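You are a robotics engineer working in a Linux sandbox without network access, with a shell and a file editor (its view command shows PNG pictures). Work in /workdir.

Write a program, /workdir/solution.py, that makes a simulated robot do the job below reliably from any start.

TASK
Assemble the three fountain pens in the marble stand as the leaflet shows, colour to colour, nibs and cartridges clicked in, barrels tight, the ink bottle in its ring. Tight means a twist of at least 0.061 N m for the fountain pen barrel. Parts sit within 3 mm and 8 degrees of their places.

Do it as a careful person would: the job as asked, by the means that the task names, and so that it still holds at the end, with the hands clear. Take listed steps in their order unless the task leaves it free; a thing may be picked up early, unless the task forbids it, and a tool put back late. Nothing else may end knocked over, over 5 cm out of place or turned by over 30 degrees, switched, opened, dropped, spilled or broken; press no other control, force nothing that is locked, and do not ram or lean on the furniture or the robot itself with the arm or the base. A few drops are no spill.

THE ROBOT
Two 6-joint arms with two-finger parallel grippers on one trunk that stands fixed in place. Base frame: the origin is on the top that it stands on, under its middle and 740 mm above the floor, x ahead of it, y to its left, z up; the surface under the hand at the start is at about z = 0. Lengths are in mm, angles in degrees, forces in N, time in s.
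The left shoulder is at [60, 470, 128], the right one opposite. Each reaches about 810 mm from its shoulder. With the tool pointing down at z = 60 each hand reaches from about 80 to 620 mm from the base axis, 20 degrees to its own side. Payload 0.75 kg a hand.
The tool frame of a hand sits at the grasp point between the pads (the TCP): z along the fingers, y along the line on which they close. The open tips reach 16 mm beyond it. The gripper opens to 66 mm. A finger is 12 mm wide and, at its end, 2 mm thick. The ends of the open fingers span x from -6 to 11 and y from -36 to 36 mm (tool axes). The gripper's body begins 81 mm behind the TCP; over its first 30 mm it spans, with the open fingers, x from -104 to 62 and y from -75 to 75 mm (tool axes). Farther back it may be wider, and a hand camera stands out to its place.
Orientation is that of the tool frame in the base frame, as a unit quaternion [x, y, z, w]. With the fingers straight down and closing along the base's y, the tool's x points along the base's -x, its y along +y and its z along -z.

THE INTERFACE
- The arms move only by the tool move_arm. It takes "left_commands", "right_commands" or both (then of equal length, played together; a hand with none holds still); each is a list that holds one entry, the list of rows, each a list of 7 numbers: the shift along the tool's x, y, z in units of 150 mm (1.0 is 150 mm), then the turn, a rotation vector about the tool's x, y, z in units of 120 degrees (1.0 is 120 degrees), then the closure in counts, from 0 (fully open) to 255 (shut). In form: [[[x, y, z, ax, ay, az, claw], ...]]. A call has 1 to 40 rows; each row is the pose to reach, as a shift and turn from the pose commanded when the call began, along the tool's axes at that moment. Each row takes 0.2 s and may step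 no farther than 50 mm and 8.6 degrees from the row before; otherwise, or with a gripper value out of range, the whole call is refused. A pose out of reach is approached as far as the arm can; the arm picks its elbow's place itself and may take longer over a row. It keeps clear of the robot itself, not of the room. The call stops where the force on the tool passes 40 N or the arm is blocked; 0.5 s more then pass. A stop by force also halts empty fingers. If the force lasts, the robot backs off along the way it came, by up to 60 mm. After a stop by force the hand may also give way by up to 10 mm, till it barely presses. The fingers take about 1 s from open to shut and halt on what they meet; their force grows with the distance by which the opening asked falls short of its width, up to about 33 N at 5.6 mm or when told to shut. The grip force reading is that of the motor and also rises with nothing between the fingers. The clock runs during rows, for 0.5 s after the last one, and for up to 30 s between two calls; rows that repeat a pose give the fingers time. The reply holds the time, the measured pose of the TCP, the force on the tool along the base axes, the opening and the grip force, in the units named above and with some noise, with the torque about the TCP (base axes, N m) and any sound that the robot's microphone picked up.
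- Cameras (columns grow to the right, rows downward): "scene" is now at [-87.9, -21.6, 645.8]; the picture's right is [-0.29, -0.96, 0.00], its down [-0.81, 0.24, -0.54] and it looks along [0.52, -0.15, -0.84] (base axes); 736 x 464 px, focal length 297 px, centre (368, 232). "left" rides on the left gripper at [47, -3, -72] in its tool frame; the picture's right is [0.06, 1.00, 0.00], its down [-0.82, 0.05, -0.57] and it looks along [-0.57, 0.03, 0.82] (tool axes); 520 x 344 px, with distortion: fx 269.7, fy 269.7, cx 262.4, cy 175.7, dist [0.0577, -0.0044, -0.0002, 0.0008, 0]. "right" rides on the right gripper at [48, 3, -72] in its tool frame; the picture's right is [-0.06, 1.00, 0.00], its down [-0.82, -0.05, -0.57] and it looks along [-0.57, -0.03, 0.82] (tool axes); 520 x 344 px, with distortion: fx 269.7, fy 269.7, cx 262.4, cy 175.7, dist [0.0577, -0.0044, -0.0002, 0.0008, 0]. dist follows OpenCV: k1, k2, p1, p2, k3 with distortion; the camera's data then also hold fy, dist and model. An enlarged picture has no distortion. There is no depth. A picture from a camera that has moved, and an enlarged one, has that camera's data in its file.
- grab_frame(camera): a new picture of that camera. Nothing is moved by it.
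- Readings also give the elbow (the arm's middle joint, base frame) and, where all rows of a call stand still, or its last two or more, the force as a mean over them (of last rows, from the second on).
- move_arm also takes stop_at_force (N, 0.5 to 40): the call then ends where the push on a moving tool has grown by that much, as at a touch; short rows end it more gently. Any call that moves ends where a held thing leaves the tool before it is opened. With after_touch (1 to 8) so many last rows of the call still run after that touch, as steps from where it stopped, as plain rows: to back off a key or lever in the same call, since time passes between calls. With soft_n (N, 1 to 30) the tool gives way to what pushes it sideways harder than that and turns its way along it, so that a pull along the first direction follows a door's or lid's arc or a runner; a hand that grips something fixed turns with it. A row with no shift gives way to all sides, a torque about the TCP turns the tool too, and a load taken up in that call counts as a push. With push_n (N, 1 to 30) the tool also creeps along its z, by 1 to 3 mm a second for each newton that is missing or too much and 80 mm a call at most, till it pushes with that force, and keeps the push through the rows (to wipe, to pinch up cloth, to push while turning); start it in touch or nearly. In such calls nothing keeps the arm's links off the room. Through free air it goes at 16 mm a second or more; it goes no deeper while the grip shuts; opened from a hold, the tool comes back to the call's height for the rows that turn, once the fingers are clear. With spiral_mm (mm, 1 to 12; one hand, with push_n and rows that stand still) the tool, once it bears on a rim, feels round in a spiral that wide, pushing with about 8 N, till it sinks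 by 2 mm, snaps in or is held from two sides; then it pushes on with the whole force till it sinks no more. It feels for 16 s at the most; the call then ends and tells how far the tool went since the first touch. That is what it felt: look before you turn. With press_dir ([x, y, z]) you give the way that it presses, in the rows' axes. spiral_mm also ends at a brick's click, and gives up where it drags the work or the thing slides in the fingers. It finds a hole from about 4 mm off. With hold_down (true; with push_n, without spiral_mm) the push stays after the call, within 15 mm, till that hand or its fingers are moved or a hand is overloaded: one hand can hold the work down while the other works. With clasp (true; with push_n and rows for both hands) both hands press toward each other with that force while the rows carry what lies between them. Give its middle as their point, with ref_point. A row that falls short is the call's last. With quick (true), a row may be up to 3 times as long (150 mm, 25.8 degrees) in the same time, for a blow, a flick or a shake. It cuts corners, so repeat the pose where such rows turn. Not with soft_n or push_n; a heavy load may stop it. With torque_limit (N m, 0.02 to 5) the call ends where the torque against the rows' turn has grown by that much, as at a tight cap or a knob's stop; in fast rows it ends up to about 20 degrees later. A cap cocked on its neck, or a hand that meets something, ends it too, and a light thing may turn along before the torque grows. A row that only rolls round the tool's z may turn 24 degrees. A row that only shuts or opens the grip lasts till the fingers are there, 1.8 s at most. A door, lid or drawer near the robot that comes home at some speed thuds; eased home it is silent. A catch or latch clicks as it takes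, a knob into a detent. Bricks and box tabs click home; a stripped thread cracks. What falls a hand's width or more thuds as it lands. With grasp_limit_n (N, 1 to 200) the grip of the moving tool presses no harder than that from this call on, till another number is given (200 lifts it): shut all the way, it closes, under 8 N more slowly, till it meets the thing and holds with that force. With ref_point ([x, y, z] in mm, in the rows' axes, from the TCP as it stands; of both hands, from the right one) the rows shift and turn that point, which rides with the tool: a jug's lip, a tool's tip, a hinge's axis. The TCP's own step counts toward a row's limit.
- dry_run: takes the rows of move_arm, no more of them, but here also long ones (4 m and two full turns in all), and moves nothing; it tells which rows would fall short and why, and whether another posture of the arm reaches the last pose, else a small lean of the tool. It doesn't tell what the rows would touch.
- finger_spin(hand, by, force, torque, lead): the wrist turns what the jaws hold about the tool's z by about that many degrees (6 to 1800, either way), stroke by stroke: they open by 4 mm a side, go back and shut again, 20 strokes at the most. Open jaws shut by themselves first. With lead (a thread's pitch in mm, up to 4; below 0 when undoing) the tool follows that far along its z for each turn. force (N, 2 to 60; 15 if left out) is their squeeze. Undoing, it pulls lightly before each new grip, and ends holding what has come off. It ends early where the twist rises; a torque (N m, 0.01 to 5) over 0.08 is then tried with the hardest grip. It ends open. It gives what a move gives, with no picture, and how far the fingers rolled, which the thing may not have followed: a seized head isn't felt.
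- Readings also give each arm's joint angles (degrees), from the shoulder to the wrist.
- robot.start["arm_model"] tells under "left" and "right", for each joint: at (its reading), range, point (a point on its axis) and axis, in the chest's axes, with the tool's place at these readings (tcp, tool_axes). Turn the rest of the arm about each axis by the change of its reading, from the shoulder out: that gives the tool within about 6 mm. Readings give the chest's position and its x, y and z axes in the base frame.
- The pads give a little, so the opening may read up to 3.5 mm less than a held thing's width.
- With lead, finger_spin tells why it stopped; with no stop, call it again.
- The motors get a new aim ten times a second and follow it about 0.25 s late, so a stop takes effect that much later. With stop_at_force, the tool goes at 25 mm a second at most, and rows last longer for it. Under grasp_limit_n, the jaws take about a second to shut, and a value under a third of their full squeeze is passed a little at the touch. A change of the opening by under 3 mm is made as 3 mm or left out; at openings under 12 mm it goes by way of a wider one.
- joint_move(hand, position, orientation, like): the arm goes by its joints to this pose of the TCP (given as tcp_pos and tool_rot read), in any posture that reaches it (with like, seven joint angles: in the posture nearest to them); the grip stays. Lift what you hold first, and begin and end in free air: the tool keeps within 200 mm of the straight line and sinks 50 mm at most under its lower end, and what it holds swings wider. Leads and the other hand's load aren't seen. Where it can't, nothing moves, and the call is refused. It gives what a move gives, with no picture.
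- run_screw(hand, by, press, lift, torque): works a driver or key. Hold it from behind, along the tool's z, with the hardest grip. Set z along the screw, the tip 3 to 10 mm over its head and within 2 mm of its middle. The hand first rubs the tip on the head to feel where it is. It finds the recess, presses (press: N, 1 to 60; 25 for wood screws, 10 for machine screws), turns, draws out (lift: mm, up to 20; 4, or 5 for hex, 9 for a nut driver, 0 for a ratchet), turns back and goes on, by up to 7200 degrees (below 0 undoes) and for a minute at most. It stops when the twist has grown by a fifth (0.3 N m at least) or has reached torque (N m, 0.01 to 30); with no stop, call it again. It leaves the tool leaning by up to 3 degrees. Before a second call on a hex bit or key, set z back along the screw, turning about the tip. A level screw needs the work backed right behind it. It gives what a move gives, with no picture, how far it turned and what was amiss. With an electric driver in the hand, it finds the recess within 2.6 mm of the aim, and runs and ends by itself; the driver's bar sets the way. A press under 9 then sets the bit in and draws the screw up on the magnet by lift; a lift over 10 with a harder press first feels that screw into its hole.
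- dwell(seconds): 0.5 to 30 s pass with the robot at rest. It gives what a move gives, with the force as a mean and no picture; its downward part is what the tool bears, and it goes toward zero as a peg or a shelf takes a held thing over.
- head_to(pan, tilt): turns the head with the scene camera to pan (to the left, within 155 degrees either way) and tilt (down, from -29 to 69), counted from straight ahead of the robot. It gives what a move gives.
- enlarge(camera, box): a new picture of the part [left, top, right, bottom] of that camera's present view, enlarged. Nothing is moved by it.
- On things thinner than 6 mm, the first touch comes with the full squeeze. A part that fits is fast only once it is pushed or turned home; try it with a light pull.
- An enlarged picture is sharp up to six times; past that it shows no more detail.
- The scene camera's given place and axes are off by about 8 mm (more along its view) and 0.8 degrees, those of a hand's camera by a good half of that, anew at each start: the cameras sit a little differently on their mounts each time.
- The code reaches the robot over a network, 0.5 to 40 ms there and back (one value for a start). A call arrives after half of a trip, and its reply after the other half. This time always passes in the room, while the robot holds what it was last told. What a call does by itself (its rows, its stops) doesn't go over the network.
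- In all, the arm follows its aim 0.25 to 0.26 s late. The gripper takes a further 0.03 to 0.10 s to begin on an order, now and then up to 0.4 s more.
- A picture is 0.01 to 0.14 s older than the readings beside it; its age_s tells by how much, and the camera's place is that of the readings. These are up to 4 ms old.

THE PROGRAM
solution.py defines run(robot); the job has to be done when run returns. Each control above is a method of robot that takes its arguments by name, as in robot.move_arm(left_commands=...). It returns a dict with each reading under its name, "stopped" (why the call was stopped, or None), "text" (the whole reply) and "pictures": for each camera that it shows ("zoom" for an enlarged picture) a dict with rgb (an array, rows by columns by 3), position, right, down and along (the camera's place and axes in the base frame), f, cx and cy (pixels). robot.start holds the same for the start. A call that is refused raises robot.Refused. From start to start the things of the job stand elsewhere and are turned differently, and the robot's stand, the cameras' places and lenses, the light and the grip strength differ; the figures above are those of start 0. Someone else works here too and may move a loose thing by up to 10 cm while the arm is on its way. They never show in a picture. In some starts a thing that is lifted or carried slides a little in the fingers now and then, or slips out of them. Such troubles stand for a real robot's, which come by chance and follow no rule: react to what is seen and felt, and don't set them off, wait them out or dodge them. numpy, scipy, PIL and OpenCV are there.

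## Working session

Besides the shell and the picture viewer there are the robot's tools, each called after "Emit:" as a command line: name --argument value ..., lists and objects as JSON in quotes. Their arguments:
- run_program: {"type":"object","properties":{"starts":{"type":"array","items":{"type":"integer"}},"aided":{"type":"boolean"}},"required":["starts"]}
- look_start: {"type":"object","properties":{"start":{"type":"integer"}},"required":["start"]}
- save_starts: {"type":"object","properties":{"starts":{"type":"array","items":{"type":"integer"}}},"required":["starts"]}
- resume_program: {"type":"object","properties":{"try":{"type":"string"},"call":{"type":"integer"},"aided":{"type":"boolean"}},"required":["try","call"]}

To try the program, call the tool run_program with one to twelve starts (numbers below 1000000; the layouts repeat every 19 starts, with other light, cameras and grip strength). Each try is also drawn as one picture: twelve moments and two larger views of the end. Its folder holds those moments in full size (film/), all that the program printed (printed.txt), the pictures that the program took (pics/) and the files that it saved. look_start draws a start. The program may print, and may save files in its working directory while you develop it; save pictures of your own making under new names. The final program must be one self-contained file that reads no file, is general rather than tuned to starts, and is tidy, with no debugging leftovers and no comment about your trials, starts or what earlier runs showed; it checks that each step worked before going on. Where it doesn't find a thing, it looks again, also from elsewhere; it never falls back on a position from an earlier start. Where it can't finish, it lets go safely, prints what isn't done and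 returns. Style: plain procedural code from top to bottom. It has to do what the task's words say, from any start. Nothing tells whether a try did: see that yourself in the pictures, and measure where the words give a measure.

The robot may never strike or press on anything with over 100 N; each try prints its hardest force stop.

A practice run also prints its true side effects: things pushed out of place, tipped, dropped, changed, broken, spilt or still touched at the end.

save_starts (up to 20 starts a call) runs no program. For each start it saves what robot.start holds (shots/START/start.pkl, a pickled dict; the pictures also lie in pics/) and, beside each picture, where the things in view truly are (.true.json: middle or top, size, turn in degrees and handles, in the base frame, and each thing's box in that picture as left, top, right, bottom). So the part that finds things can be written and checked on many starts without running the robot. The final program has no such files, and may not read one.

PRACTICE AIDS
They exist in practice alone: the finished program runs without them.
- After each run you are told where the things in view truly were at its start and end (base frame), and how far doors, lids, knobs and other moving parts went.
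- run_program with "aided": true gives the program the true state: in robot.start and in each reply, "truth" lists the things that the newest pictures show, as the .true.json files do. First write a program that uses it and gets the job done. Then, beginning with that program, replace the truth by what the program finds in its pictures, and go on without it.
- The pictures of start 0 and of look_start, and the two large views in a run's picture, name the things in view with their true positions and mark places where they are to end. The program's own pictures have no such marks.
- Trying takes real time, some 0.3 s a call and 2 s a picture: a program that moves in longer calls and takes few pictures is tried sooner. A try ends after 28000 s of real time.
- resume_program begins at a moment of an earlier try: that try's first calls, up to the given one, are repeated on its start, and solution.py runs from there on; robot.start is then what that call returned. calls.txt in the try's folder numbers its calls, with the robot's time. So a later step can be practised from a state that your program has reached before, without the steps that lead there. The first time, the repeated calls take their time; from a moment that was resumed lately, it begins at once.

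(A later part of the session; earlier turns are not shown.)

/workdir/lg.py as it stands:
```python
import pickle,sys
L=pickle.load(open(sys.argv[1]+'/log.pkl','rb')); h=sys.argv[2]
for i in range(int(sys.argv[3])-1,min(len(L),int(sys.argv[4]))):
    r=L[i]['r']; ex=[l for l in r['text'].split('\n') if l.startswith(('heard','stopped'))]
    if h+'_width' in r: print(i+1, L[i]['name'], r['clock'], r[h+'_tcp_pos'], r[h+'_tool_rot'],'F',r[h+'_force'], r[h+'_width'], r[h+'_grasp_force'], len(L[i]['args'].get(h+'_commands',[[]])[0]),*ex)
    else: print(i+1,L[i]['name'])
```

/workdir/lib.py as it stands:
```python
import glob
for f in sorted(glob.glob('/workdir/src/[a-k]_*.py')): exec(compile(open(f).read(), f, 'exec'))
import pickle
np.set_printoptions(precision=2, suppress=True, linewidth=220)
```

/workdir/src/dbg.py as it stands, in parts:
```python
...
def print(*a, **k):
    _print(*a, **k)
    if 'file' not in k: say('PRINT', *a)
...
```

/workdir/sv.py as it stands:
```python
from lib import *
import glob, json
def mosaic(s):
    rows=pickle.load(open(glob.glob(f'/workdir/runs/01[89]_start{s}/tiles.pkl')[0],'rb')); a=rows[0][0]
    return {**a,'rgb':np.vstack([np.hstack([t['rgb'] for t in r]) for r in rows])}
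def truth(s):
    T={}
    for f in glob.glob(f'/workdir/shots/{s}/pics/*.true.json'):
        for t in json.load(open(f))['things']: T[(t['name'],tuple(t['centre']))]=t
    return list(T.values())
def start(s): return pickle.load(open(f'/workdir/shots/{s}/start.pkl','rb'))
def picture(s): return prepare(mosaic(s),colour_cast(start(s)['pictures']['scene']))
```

View /workdir/tmp/a.png

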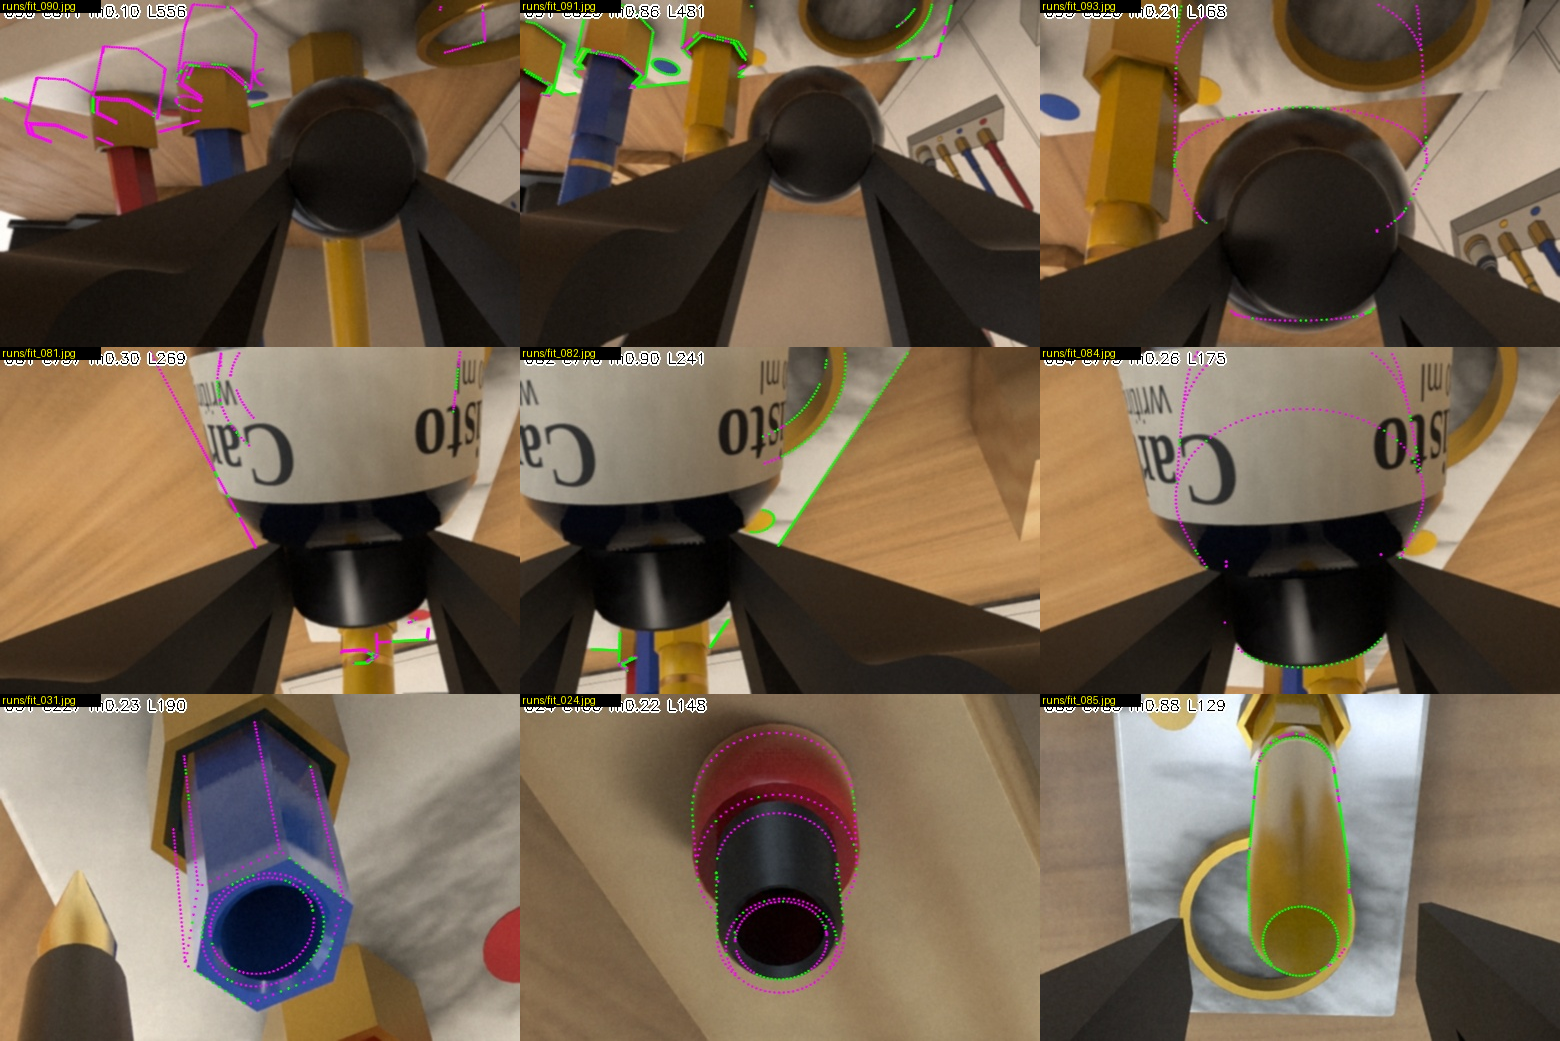

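```bash
cd /workdir
cat > st.py <<'EOF'
import re,sys
import numpy as np
for d in sys.argv[1:]:
    step='';out=[];taps={};mins={};free=[];tight=[];tot=[];t=0
    for l in open(d+'/trace.txt'):
        m=re.search(r'=== (.*?)  t=',l)
        if m: step=m.group(1)
        m=re.search(r'load #(\d+) m(\S+) tip moved \[(.*?)\] turn \[(.*?)\]',l)
        if m:
            v=np.array(m.group(3).split(),float); w=np.array(m.group(4).split(),float)
            if np.linalg.norm(v)>3.2 or float(m.group(2))<.75: out.append('%s#%s m%s %s %s'%(step,m.group(1),m.group(2),v,w))
        m=re.search(r'look #(\d+) (.*?) m(\d\S+)',l)
        if m and float(m.group(3))<.66: out.append('look#%s %s %s'%m.groups())
        if re.search(r'\]   lower',l): taps[step]=taps.get(step,0)+1
        m=re.search(r'stroke (True|False) (.*) z',l)
        if m:
            v=[tuple(map(int,x.split(':'))) for x in m.group(2).split()]; t+=sum(a for a,b in v); v=[b for a,b in v]
            if m.group(1)=='True': tight+=v[-2:]; free+=v[:-2]; tot.append(t); t=0
            else: free+=v
    print(d[5:],'taps',{k:v for k,v in taps.items() if v>1},'free',sorted(free)[-3:],'tight',sorted(tight)[:2],tot,*out,sep=' | ')
EOF
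python3 st.py runs/025_*; python3 h1.py runs/025_start5/m_031.pkl runs/025_start11/m_024.pkl
```

```text
025_start10 | taps | {'red cartridge': 2, 'blue barrel': 2, 'yellow barrel': 2} | free | [92, 97, 133] | tight | [107, 114] | [1125, 1125, 1190]
025_start11 | taps | {'red barrel': 3} | free | [90, 93, 97] | tight | [146, 159] | [1125, 1125, 1125, 50, 50] | look#24 red nib 0.22 | look#89 bottle 0.03
025_start12 | taps | {'red barrel': 6} | free | [83, 84, 88] | tight | [138, 164] | [1125, 1125, 1125] | look#10 blue cap 0.62 | blue nib#32 m0.97 [ 3.9 -0.  -0.6] [-0.  1.  0.]
025_start2 | taps | {} | free | [74, 99, 101] | tight | [150, 172] | [1125, 1125, 1125]
025_start3 | taps | {'blue barrel': 2} | free | [84, 86, 105] | tight | [122, 150] | [1125, 1125, 1125] | red nib#23 m0.97 [-3.   0.1 -3. ] [-0.3  0.2  0.1] | yellow barrel#76 m0.72 [-0.7  0.4 -0.3] [-0.5 -0.1 -0.1] | bottle#84 m0.90 [ 2.1 -0.4  4.5] [ 0.4 -2.  -0.2]
025_start4 | taps | {'red barrel': 3, 'blue barrel': 3} | free | [77, 78, 91] | tight | [156, 164] | [1125, 1125, 1125]
025_start5 | taps | {} | free | [84, 89, 96] | tight | [114, 137] | [1125, 1125, 1125] | look#31 blue cap 0.23 | look#44 red cartridge 0.65 | look#81 stand 0.30 | bottle#84 m0.26 [0. 0. 0.] [0. 0. 0.] | bottle#87 m0.22 [0. 0. 0.] [0. 0. 0.] | bottle#90 m0.24 [0. 0. 0.] [0. 0. 0.] | bottle#93 m0.24 [0. 0. 0.] [0. 0. 0.]
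025_start6 | taps | {'red barrel': 2, 'yellow barrel': 5} | free | [79, 82, 88] | tight | [108, 116] | [1125, 1125, 1170] | look#90 stand 0.10 | bottle#93 m0.21 [0. 0. 0.] [0. 0. 0.] | bottle#96 m0.18 [0. 0. 0.] [0. 0. 0.] | bottle#99 m0.16 [0. 0. 0.] [0. 0. 0.] | bottle#102 m0.23 [0. 0. 0.] [0. 0. 0.]
025_start7 | taps | {'red barrel': 2, 'blue barrel': 3} | free | [88, 90, 93] | tight | [127, 142] | [1125, 1125, 1125]
025_start8 | taps | {'blue barrel': 3, 'yellow barrel': 3} | free | [76, 81, 86] | tight | [126, 135] | [1125, 1125, 1125]
025_start5/m_031.pkl cap 1  was 0.23 now 0.93   | 0.92 d0.1 | 0.93 d0.1 | 0.93 d0.1 0.3s
025_start11/m_024.pkl nib 0  was 0.22 now 0.87   | 0.87 d0.2 | 0.87 d0.0 | 0.87 d0.1 0.3s
```

```bash
cd /workdir && cat p1.py; cat s1.py | head -30; ls shots | head -30 | tr '\n' ' '; ls tmp | head -60 | tr '\n' ' '
```

```text
from sv import *
import sys,time
for s in map(int,sys.argv[1:]):
    cell=pickle.load(open(f'tmp/cell{s}.pkl','rb')); cell['pens']={}; cell['arm']=None; out=''; t0=time.time()
    for part in cell['parts']:
        if part['pose'] is None: out+=' none'; continue
        seat=seat_of(cell,part); c,plan=choose_grasp(cell,part,[seat])
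        out+=' '+('X' if plan is None else '%s%d/%.0f'%(plan[0]['name'][0],plan[2],c))
        if plan: cell['arm']=plan[0]
        part['pose']=seat
        if part['kind']=='cap': cell['pens'][part['colour']]=part
    print(s,out,round(time.time()-t0),flush=True)
from sv import *
import sys,time
NAME=dict(cap='pen cap',nib='nib section',cartridge='ink cartridge',barrel='barrel',bottle='ink bottle')
def new_cell(s):
    st=start(s); parts=[new_thing(k,c) for k in('cap','nib','cartridge','barrel') for c in COLOURS]+[new_thing('bottle',BLACK)]
    stand=new_thing('stand',shape=stand_shape()); lf=new_thing('leaflet')
    return {'now':st,'arms':[new_arm(n,st) for n in('left','right')],'parts':parts,'stand':stand,'leaflet':lf,'things':[stand,lf]+parts,'head error':np.zeros(3)}
if __name__=='__main__':
  for s in map(int,sys.argv[1:]):
    t0=time.time(); p=picture(s); T=truth(s); cell=new_cell(s); survey(cell,p); st=cell['stand']
    ts=[t for t in T if 'stand' in t['name']][0]; d=st['pose'][:2,3]-ts['centre'][:2]; E=[]
    for part in cell['parts']:
        tt=np.array([t['centre'][:2] for t in T if NAME[part['kind']] in t['name']]+[[1e3,1e3]])
        E.append(-1 if part['pose'] is None else int(norm(tt-(part['pose'][:2,3]-d),axis=1).min()))
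    print(s,E,[(round(heading_of(h['pose'][:3,0]))) for h in cell['things'] if h['kind']=='holder'],round(time.time()-t0),flush=True)
    pickle.dump({k:v for k,v in cell.items() if k!='now'},open(f'tmp/cell{s}.pkl','wb'))
0 1 10 11 12 13 14 15 16 17 18 2 3 4 5 6 7 8 9 T.pkl T2.pkl T3.pkl a.png b.png c.png cal.pkl cell0.pkl cell1.pkl cell10.pkl cell11.pkl cell12.pkl cell13.pkl cell14.pkl cell15.pkl cell16.pkl cell17.pkl cell18.pkl cell2.pkl cell3.pkl cell4.pkl cell5.pkl cell6.pkl cell7.pkl cell8.pkl cell9.pkl m.png mos0.jpg s1a.txt s1b.txt 
```

```bash
cd /workdir; ls; ls src; wc -l src/*; cat build.sh
```

```text
__pycache__
ba.py
build.sh
exp.py
fr.py
h1.py
lg.py
lib.py
m1.py
m2.py
m3.py
m4.py
m5.py
m6.py
m7.py
mont.py
p1.py
p2.py
pics
resume.txt
runs
s1.py
s2.py
shapes0.py
shots
solution.py
src
src_ctx2
src_ctx3
src_ctx4
st.py
start0
sv.py
t1.py
t2.py
t3.py
t4.py
t5.py
t6.py
t7.py
tmp
tr.sh
vis0.py
xlib.py
z1.py
a_geometry.py
b_shapes.py
c_fit.py
d_arm.py
dbg.py
e_look.py
f_plan.py
g_find.py
h_hands.py
i_ready.py
j_work.py
k_job.py
x0.py
x1.py
x2.py
   73 src/a_geometry.py
  145 src/b_shapes.py
  213 src/c_fit.py
  182 src/d_arm.py
  114 src/dbg.py
  109 src/e_look.py
  120 src/f_plan.py
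  162 src/g_find.py
   54 src/h_hands.py
   56 src/i_ready.py
  216 src/j_work.py
   67 src/k_job.py
   62 src/x0.py
    8 src/x1.py
   13 src/x2.py
 1594 total
#!/bin/sh
cd /workdir/src; cat [a-k]_*.py "$@" > ../solution.py; python3 -m py_compile ../solution.py
```

```bash
cd /workdir; cat src/a_geometry.py src/b_shapes.py src/c_fit.py
```

```text
"""Assembles three fountain pens in the marble stand and sets the ink bottle in its ring.

Things are found with the head camera and measured with the hand cameras, by fitting
the outline of a known shape to the edges in a picture. Lengths are in mm, angles in
degrees, and poses are 4 x 4 matrices. A part's origin is the middle of its lower end.
"""
from itertools import combinations, product

import cv2
import numpy as np
from numpy.linalg import inv, norm
from scipy.optimize import least_squares
from scipy.spatial.transform import Rotation


class Setback(Exception):
    """A step did not work and has to be tried again."""


# ---------------------------------------------------------------- poses

def shift(x=0.0, y=0.0, z=0.0):
    pose = np.eye(4)
    pose[:3, 3] = x, y, z
    return pose


def turn(x=0.0, y=0.0, z=0.0):
    pose = np.eye(4)
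    pose[:3, :3] = cv2.Rodrigues(np.radians(np.array([x, y, z], float)))[0]
    return pose


def to_twist(pose):
    """A pose as six numbers: its shift and its rotation vector."""
    return np.r_[pose[:3, 3], Rotation.from_matrix(pose[:3, :3]).as_rotvec(degrees=True)]


def from_twist(twist):
    return shift(*twist[:3]) @ turn(*twist[3:])


def apply(pose, points):
    return np.asarray(points, float) @ pose[:3, :3].T + pose[:3, 3]


def unit(vectors):
    return vectors / np.maximum(norm(vectors, axis=-1, keepdims=True), 1e-9)


def turn_between(a, b):
    """The shortest turn that takes direction a to direction b."""
    axis = np.cross(a, b)
    return turn(*unit(axis) * np.degrees(np.arctan2(norm(axis), np.dot(a, b))))


def lean_of(pose):
    return np.degrees(np.arccos(np.clip(pose[2, 2], -1, 1)))


def heading_of(vector):
    return np.degrees(np.arctan2(vector[1], vector[0]))


def upright(pose, height, pivot=0.0):
    """A pose set straight at a height, by a turn about a point on its axis."""
    return shift(*apply(pose, (0, 0, pivot))[:2], height) @ turn(z=heading_of(pose[:3, 0]))


def ramp(x, low, high):
    return np.clip((x - low) / (high - low), 0, 1)


# ---------------------------------------------------------------- shapes
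# A shape has triangles, which hide what lies behind them, and short pieces of edge:
# point, direction, the two faces' normals, their materials, mark, length.
# An edge with a mark shows even where it is not part of the silhouette.

RED, BLUE, YELLOW, BRASS, MARBLE, BLACK, WHITE, PLAIN = range(8)
COLOURS = {RED: 'red', BLUE: 'blue', YELLOW: 'yellow'}


def lathe(profile, sides=72, creases=(), ribs=False):
    """A turned or six-sided solid. Profile rows: radius, height, material up to the next row."""
    def ring(radius, height, count):
        angle = (np.arange(count + 1) + 0.5) * 2 * np.pi / count
        radius = radius / np.cos(np.pi / count) if count == 6 else radius
        return np.c_[radius * np.cos(angle), radius * np.sin(angle), np.full(count + 1, height)]

    def add(a, b, normal1, normal2, material1, material2, mark):
        length = norm(b[0] - a[0])
        pieces = max(1, round(length))
        rest = np.tile([material1, material2, mark, length / pieces], (sides, 1))
        for along in (np.arange(pieces) + 0.5) / pieces:
            edges.append(np.c_[a + (b - a) * along, (b - a) / length, normal1, normal2, rest])

    edges, triangles, before = [], [], None
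    angle = (np.arange(sides) + 1.0) * 2 * np.pi / sides
    for i, ((r0, z0, material), (r1, z1, _)) in enumerate(zip(profile, profile[1:])):
        normal = unit(np.c_[(z1 - z0) * np.cos(angle), (z1 - z0) * np.sin(angle), np.full(sides, r0 - r1)])
        low, high = ring(r0, z0, sides), ring(r1, z1, sides)
        if before and r0 > 0:
            add(low[:-1], low[1:], before[0], normal, before[1], material, before[1] != material or i in creases)
        if z1 != z0 and min(r0, r1) > 0:
            add(low[:-1], high[:-1], np.roll(normal, 1, 0), normal, material, material, ribs and z1 > z0)
        low, high = ring(r0, z0, min(sides, 18)), ring(r1, z1, min(sides, 18))
        triangles += [np.stack([low[:-1], low[1:], high[1:]], 1), np.stack([low[:-1], high[1:], high[:-1]], 1)]
        before = normal, material
    return {'edges': np.vstack(edges), 'triangles': np.vstack(triangles)}


def loft(low, high, material):
    """A solid between two rectangles, each given as x from, x to, y from, y to, z."""
    corners = np.array([p for a, b, c, d, z in (low, high) for p in ((a, c, z), (b, c, z), (b, d, z), (a, d, z))], float)
    faces = [(3, 2, 1, 0), (4, 5, 6, 7)] + [(i, (i + 1) % 4, (i + 1) % 4 + 4, i + 4) for i in range(4)]
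    normals, edges = {}, []
    for face in faces:
        for i in range(4):
            normals[face[i - 1], face[i]] = unit(np.cross(corners[face[2]] - corners[face[0]], corners[face[3]] - corners[face[1]]))
    for (i, j), normal in normals.items():
        if i < j:
            side = corners[j] - corners[i]
            pieces = max(1, round(norm(side)))
            edges += [[*(corners[i] + side * along), *unit(side), *normal, *normals[j, i], material, material, 0, norm(side) / pieces]
                      for along in (np.arange(pieces) + 0.5) / pieces]
    return {'edges': np.array(edges), 'triangles': corners[[t for a, b, c, d in faces for t in ((a, b, c), (a, c, d))]]}


def placed(shape, pose):
    edges = shape['edges'].copy()
    edges[:, :3] = apply(pose, edges[:, :3])
    for k in (3, 6, 9):
        edges[:, k:k + 3] = edges[:, k:k + 3] @ pose[:3, :3].T
    return {'edges': edges, 'triangles': apply(pose, shape['triangles'])}


def above(shape, height):
    return {**shape, 'edges': shape['edges'][shape['edges'][:, 2] >= height]}


def joined(shapes):
    return {key: np.vstack([shape[key] for shape in shapes]) for key in ('edges', 'triangles')}


SLAB_TOP = 24.05
SOCKETS = {RED: (-80.2, 5.87), BLUE: (-28.2, 5.87), YELLOW: (23.8, 5.87)}
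RING = (81.9, 0.0)

# hold: where the fingers take a part, and width: how thick it is there. home and seat: the height of its lower end at
# first and at last, and how deep it then sits in something. entry: how far above its seat it meets what takes it.
PARTS = {'cap': {'length': 58, 'radius': 9.5, 'hold': 43, 'width': 16.4, 'home': (0, 0), 'seat': (24, 24), 'entry': 24},
         'nib': {'length': 64, 'radius': 7.7, 'hold': 52, 'width': 15, 'home': (12, 42), 'seat': (40, 42), 'entry': 42},
         'cartridge': {'length': 38, 'radius': 3.6, 'hold': 31, 'width': 7.2, 'home': (18, 14), 'seat': (92, 12), 'entry': 12},
         'barrel': {'length': 77, 'radius': 7.7, 'hold': 54, 'width': 15.3, 'home': (18, 14), 'seat': (92, 0), 'entry': 38},
         'bottle': {'length': 53, 'radius': 22, 'hold': 46, 'width': 26.4, 'home': (0, 0), 'seat': (24, 8), 'entry': 8}}


def stand_shape():
    top = SLAB_TOP
    socket = lathe([(13, top, MARBLE), (12.02, top, BRASS), (12.02, 48, BRASS), (10.44, 48, BRASS), (8.62, 46, BRASS), (8.62, top, BRASS)], 6, (2, 3))
    ring = lathe([(27, top, MARBLE), (25.82, top, BRASS), (25.82, 32.07, BRASS), (22.71, 32.07, BRASS), (22.71, top, MARBLE), (21.7, top, MARBLE)])
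    pieces = [loft((-117.2, 117.2, -41.55, 41.55, 2.7), (-117.2, 117.2, -41.55, 41.55, top), MARBLE), placed(ring, shift(*RING))]
    for colour, (x, y) in SOCKETS.items():
        dot = lathe([(8, top + 0.2, MARBLE), (6.95, top + 0.2, colour), (0, top + 0.2, colour)], 36)
        pieces += [placed(socket, shift(x, y)), placed(dot, shift(x, -26.17))]
    return joined(pieces)


def part_shape(kind, c):
    if kind == 'cap':
        return joined([lathe([(0, 0, c), (6.65, 0, c), (8.23, 1.4, c), (8.23, 58, c), (6.5, 58, c)], 6, (3,), True),
                       lathe([(7.3, 58, c), (6.95, 58, c), (5.93, 57, c), (5.93, 40, c)], creases=(1, 2))])
    if kind == 'nib':
        return lathe([(0, 19.8, BLACK), (4.36, 19.8, BLACK), (5.57, 42.2, c), (7.78, 42.2, c), (7.36, 52, c), (5.57, 52, BLACK),
                      (5.57, 62.7, BLACK), (4.85, 64, BLACK), (4.02, 63.2, c), (4.02, 52, c)], creases=(4, 7))
    if kind == 'cartridge':
        return lathe([(0, 0, c), (2.3, 0, c), (3.69, 3.2, c), (3.69, 30.95, WHITE), (3.69, 34.95, c), (3.69, 35.9, c), (3, 38, c), (0, 38, c)], creases=(6,))
    if kind == 'barrel':
        return lathe([(5.8, 0, c), (7.77, 0, BRASS), (7.77, 3, c), (7.69, 51, c), (6.7, 73, c), (4.9, 77, c), (0, 77, c)], creases=(5,))
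    return lathe([(0, 0, PLAIN), (20.5, 0, PLAIN), (22, 1.5, PLAIN), (22.3, 9.6, WHITE), (22.3, 27.7, BLACK), (20.55, 31.5, BLACK), (18.6, 35, BLACK),
                  (13.45, 39, BLACK), (13.45, 51.7, BLACK), (12.1, 53, BLACK), (0, 53, BLACK)])


def finger_section(z):
    """A finger's cut at a tool z: x from, x to, and from how far to how far behind its pad."""
    tip, root = np.array([-1.14, 8.63, -0.11, 2.22]), np.array([-17.48, 17.91, 4.51, 22.38])
    return tip + (root - tip) * (15.94 - z) / 45.94


def finger_shape(width):
    """Both fingers in the tool frame. Only their front part has edges to measure."""
    def finger(z):
        a, b, c, d = finger_section(z)
        return (a, b, width / 2 + c, width / 2 + d, z), (a, b, -width / 2 - d, -width / 2 - c, z)

    return above(joined([loft(root, tip, BLACK) for root, tip in zip(finger(-65), finger(15.94))]), -25)


def new_thing(kind, colour=None, **facts):
    """rest is the height at which it stands upright, sunk how deep it sits in something, on what it moves with."""
    thing = {'kind': kind, 'colour': colour, 'shape': None, 'pose': None, 'grip': None, 'rest': 0, 'sunk': 0, 'on': None, 'length': 0}
    if kind in PARTS:
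        thing.update(PARTS[kind], shape=part_shape(kind, colour), rest=PARTS[kind]['home'][0], sunk=PARTS[kind]['home'][1])
    return {**thing, **facts}


def name_of(thing):
    return f"{COLOURS.get(thing['colour'], '')} {thing['kind']}".strip()


def put_thing(cell, thing, pose):
    """Gives a thing a new pose; what sits on it goes along."""
    for other in cell['things']:
        if other['on'] is thing:
            put_thing(cell, other, pose @ inv(thing['pose']) @ other['pose'])
    thing['pose'] = pose


# ---------------------------------------------------------------- fitting shapes to pictures

NOTHING = np.zeros((0, 3, 3))
WOOD = np.array([0.24, 0.32, 4.8])
STAGES = ((3, False), (2, False), (1, False), (0.6, False), (0.3, True), (0.2, True))
SHARP_STAGES = ((1, True), (0.6, True), (0.4, True), (0.3, True), (0.2, True))


def tones(rgb):
    """Red over green, green over blue, and brightness, as logarithms."""
    log = np.log(cv2.GaussianBlur(rgb.astype(np.float32), (0, 0), 1.0) + 10)
    return np.dstack([log[..., 0] - log[..., 1], log[..., 1] - log[..., 2], log.mean(2)])


def colour_cast(shot):
    """How far a camera and the light shift the tones, told from the wooden top."""
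    values = tones(shot['rgb']).reshape(-1, 3)
    wood = values[(np.abs(values - WOOD) < [0.15, 0.18, 0.6]).all(1)]
    return np.median(wood, axis=0) - WOOD if len(wood) > 1000 else np.zeros(3)


def prepare(shot, cast):
    """A picture, with a map for each material of how much every pixel looks like it."""
    rgb = shot['rgb'].astype(np.float32)
    a, b, light = np.moveaxis(tones(rgb) - cast, -1, 0)
    maps = [ramp(a - 0.7 * np.maximum(b, 0), 0.1, 0.55),
            ramp(-b - 0.3 * a, -0.1, 0.3),
            ramp(b - np.maximum(a - 0.3, 0), 0.4, 0.95),
            ramp(b, 0.1, 0.5),
            ramp(np.hypot(a - 0.03, b - 0.03), 0.35, 0.1),
            ramp(np.hypot(a, b), 0.35, 0.15) * ramp(light, 4.6, 4.0),
            ramp(np.hypot(a - 0.05, b - 0.05), 0.4, 0.15) * ramp(light, 3.9, 4.4)]
    return {'f': shot['f'], 'centre': np.array([shot['cx'], shot['cy']]) - 0.5, 'pose': camera_of(shot),
            'rgb': cv2.GaussianBlur(rgb, (0, 0), 0.7), 'maps': np.stack(maps).astype(np.float32)}


def camera_of(shot):
    u, _, v = np.linalg.svd(np.array([shot['right'], shot['down'], shot['along']]).T)
    pose = shift(*shot['position'])
    pose[:3, :3] = u @ v
    return pose


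def pixels(picture, points):
    return points[..., :2] / points[..., 2:] * picture['f'] + picture['centre']


def sample(image, where):
    where = where.astype(np.float32)
    return cv2.remap(image, where[..., 0], where[..., 1], cv2.INTER_LINEAR, borderMode=cv2.BORDER_REPLICATE)


def hidden(points, triangles):
    """Which points lie behind one of the triangles, seen from the origin."""
    a, b, c = triangles.transpose(1, 0, 2)
    volume = (np.cross(a, b) * c).sum(1)
    a, b, c, volume = (v[volume < -1e-6] for v in (a, b, c, volume))
    u, v, w = points @ np.cross(a, b).T, points @ np.cross(b, c).T, points @ np.cross(c, a).T
    return ((u < 0) & (v < 0) & (w < 0) & ((u + v + w) * 0.994 < volume)).any(1)


def chosen(table, keep):
    return {key: column[keep] for key, column in table.items()}


def outline(shape, pose, blockers):
    """The edge points that a camera at the origin sees of a shape."""
    edges = shape['edges']
    ray = unit(inv(pose)[:3, 3] - edges[:, :3])
    facing1, facing2 = (ray * edges[:, 6:9]).sum(1), (ray * edges[:, 9:12]).sum(1)
    rim = (facing1 > 0) != (facing2 > 0)
    keep = rim | ((edges[:, 14] > 0) & (np.minimum(facing1, facing2) > 0.08))
    edges, ray, rim, first = edges[keep], ray[keep], rim[keep], facing1[keep] > 0
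    outward = np.where(rim[:, None], edges[:, 6:9] + edges[:, 9:12], np.cross(edges[:, 6:9], edges[:, 3:6]))
    side = np.cross(ray, edges[:, 3:6])
    seen_length = norm(side, axis=1)
    side = unit(side * np.sign((side * outward).sum(1))[:, None]) @ pose[:3, :3].T
    points = apply(pose, edges[:, :3])
    triangles = np.vstack([apply(pose, shape['triangles']), blockers])
    visible = (points[:, 2] > 20) & (seen_length > 0.15) & ~hidden(points + 0.3 * side * rim[:, None], triangles)
    return chosen({'point': edges[:, :3], 'normal': unit(side[:, :2]), 'weight': edges[:, 15] * seen_length, 'index': np.flatnonzero(keep),
                   'inner': np.where(first, edges[:, 12], edges[:, 13]).astype(int),
                   'outer': np.where(rim, -1, edges[:, 13]).astype(int)}, visible)


def in_picture(picture, marks, pose, by_material):
    where = pixels(picture, apply(pose, marks['point']))
    keep = ((where > 4) & (where < np.array(picture['rgb'].shape[1::-1]) - 5)).all(1)
    if by_material:
        keep &= (marks['inner'] != marks['outer']) & (marks['inner'] != PLAIN)
    return chosen({**marks, 'pixel': where}, keep)


def edge_strength(picture, marks, reach, fine):
    """How much of an edge there is along each mark's normal, in half pixels out to reach."""
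    steps = np.arange(-2 * reach - 3, 2 * reach + 4) / 2
    where = marks['pixel'][:, None] + steps[None, :, None] * marks['normal'][:, None]
    if fine:
        tangent = (marks['normal'][:, ::-1] * [1, -1])[:, None]
        colour = sum(sample(picture['rgb'], where + k * tangent) for k in (-1.5, 0, 1.5)) / 3
        change = colour[:, 4:-2] - colour[:, 2:-4]
        level = np.median(colour.mean(2), axis=1, keepdims=True) + 30
        return 6 * np.sqrt(0.3 * change.mean(2) ** 2 + 2 * change.var(2)) / level
    strength = np.zeros((len(where), 4 * reach + 1), np.float32)
    for material in range(PLAIN):
        sign = ((marks['inner'] == material) * 1.0 - (marks['outer'] == material)) / np.where(marks['outer'] >= 0, 2, 1)
        if sign.any():
            likeness = sample(picture['maps'][material], where[sign != 0])
            strength[sign != 0] += (likeness[:, :-6] - likeness[:, 6:]) * sign[sign != 0, None]
    return strength


def find_edges(picture, marks, reach, fine):
    """Adds to the marks where the nearest clear edge lies, and how clear it is."""
    strength = edge_strength(picture, marks, reach, fine)
    steps = np.arange(-2 * reach, 2 * reach + 1) / 2
    peak = np.zeros(strength.shape, bool)
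    peak[:, 1:-1] = (strength[:, 1:-1] >= strength[:, :-2]) & (strength[:, 1:-1] > strength[:, 2:])
    score = np.where(peak, np.minimum(strength, 0.7) * np.exp(-0.7 * (steps / reach) ** 2), 0)
    rows, best = np.arange(len(score)), np.clip(score.argmax(1), 1, len(steps) - 2)
    a, b, c = (strength[rows, best + k] for k in (-1, 0, 1))
    offset = steps[best] + 0.5 * np.clip(0.5 * (a - c) / np.minimum(a - 2 * b + c, -1e-6), -0.5, 0.5)
    return {**marks, 'aim': (marks['pixel'] * marks['normal']).sum(1) + offset, 'clear': ramp(score[rows, best], 0.07, 0.3)}


def misfit(picture, marks, pose):
    """The marks' distances from their edges, and how a twist of the pose changes them."""
    points = apply(pose, marks['point'])
    normal, depth = marks['normal'], points[:, 2:]
    slope = np.c_[normal, -(normal * points[:, :2] / depth).sum(1)] * picture['f'] / depth @ pose[:3, :3]
    return marks['aim'] - (pixels(picture, points) * normal).sum(1), np.c_[slope, np.radians(np.cross(marks['point'], slope))]


def colour_score(picture, marks, offsets, stride):
    """How well the marks' materials end at their edges, for each offset in the picture."""
    score = np.zeros(len(offsets))
    for material in set(marks['inner']) - {PLAIN}:
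        some = chosen(marks, (marks['inner'] == material) & (marks['outer'] != material))
        if len(some['point']):
            where, across = some['pixel'][:, None] + offsets, max(2, stride) * some['normal'][:, None]
            score += some['weight'] @ (sample(picture['maps'][material], where - across) - sample(picture['maps'][material], where + across))
    return score / max(marks['weight'] @ ((marks['inner'] != PLAIN) & (marks['outer'] != marks['inner'])), 1)


def edge_score(picture, marks, offsets, stride):
    """How well the marks lie along edges of any kind, for each offset in the picture."""
    log = np.log(picture['rgb'] + 30)
    log -= 0.6 * log.mean(2, keepdims=True)
    dx, dy = cv2.Sobel(log, -1, 1, 0), cv2.Sobel(log, -1, 0, 1)
    tensor = cv2.GaussianBlur(np.dstack([(dx * dx - dy * dy).sum(2), 2 * (dx * dy).sum(2)]), (0, 0), 0.6 * stride) * stride
    x, y = marks['normal'].T
    along = (sample(tensor, marks['pixel'][:, None] + offsets) * np.c_[x * x - y * y, 2 * x * y][:, None]).sum(2)
    return marks['weight'] @ (along / (np.abs(along) + 0.1)) / marks['weight'].sum()


def slide_onto(picture, shape, pose, blockers, reach, by_edges=False):
    """Slides a shape across the picture, by up to reach pixels, to where it fits best. Also gives how well."""
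    marks = in_picture(picture, outline(shape, pose, blockers), pose, not by_edges)
    if len(marks['point']) < 10:
        return pose, 0.0
    stride = max(1.5, reach / 22)
    steps = np.arange(-reach, reach + 1, stride)
    offsets = np.stack(np.meshgrid(steps, steps), -1).reshape(-1, 2)
    marks = chosen(marks, slice(None, None, 1 + len(marks['point']) // 400))
    score = colour_score(picture, marks, offsets, stride)
    if by_edges:
        score = 0.3 * score + edge_score(picture, marks, offsets, stride)
    middle = apply(pose, marks['point'].mean(0))
    middle = middle / middle[2]
    best = (score * (1 - 0.15 * (norm(offsets, axis=1) / reach) ** 2)).argmax()
    return turn_between(middle, middle + np.r_[offsets[best] / picture['f'], 0]) @ pose, score[best]


def colours_agree(picture, shape, pose, blockers):
    """Whether a shape's coloured faces show their own colour more than one of the others."""
    marks = in_picture(picture, outline(shape, pose, blockers), pose, False)
    marks = chosen(marks, marks['inner'] <= YELLOW)
    if len(set(marks['inner'])) != 1:
        return True
    inside = (marks['pixel'] - 0.8 * picture['f'] / norm(pose[:3, 3]) * marks['normal'])[None]
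    return np.argmax([sample(picture['maps'][colour], inside).mean() for colour in COLOURS]) == marks['inner'][0]


def fit(views, expected, spread, start, stages=STAGES):
    """Fits one pose, in the camera's frame, to views of (picture, shape, blockers).

    spread is the covariance of the twist from the expected pose. Returns the pose, its
    covariance, and the share and length of the outline that lies on edges.
    """
    pose, prior = start, inv(spread)
    information, on_edge, length = prior, 0.0, 0.0
    for reach_mm, fine in stages:
        found = []
        for picture, shape, blockers in views:
            marks = in_picture(picture, outline(shape, pose, blockers), pose, not fine)
            if len(marks['point']):
                depth = np.median(apply(pose, marks['point'])[:, 2])
                reach = max(2 if fine else 3, round(reach_mm * picture['f'] / depth))
                found.append((picture, find_edges(picture, marks, reach, fine), reach))
        for tolerance in (0.6, 0.4, 0.3, 0.25):
            information, pull, on_edge, length = prior.copy(), -prior @ to_twist(inv(expected) @ pose), 0.0, 0.0
            for picture, marks, reach in found:
                miss, slope = misfit(picture, marks, pose)
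                scale = max(0.5, reach * tolerance)
                weight = 0.25 * marks['clear'] * marks['weight'] / (scale + miss ** 2 / scale) ** 2
                information += slope.T @ (slope * weight[:, None])
                pull += slope.T @ (weight * miss)
                on_edge += marks['weight'] @ ((np.abs(miss) < max(1.0, 0.35 * reach)) & (marks['clear'] > 0.3))
                length += marks['weight'].sum()
            pose = pose @ from_twist(np.linalg.solve(information, pull))
    return {'pose': pose, 'spread': inv(information), 'match': on_edge / max(length, 1e-6), 'length': length}
```

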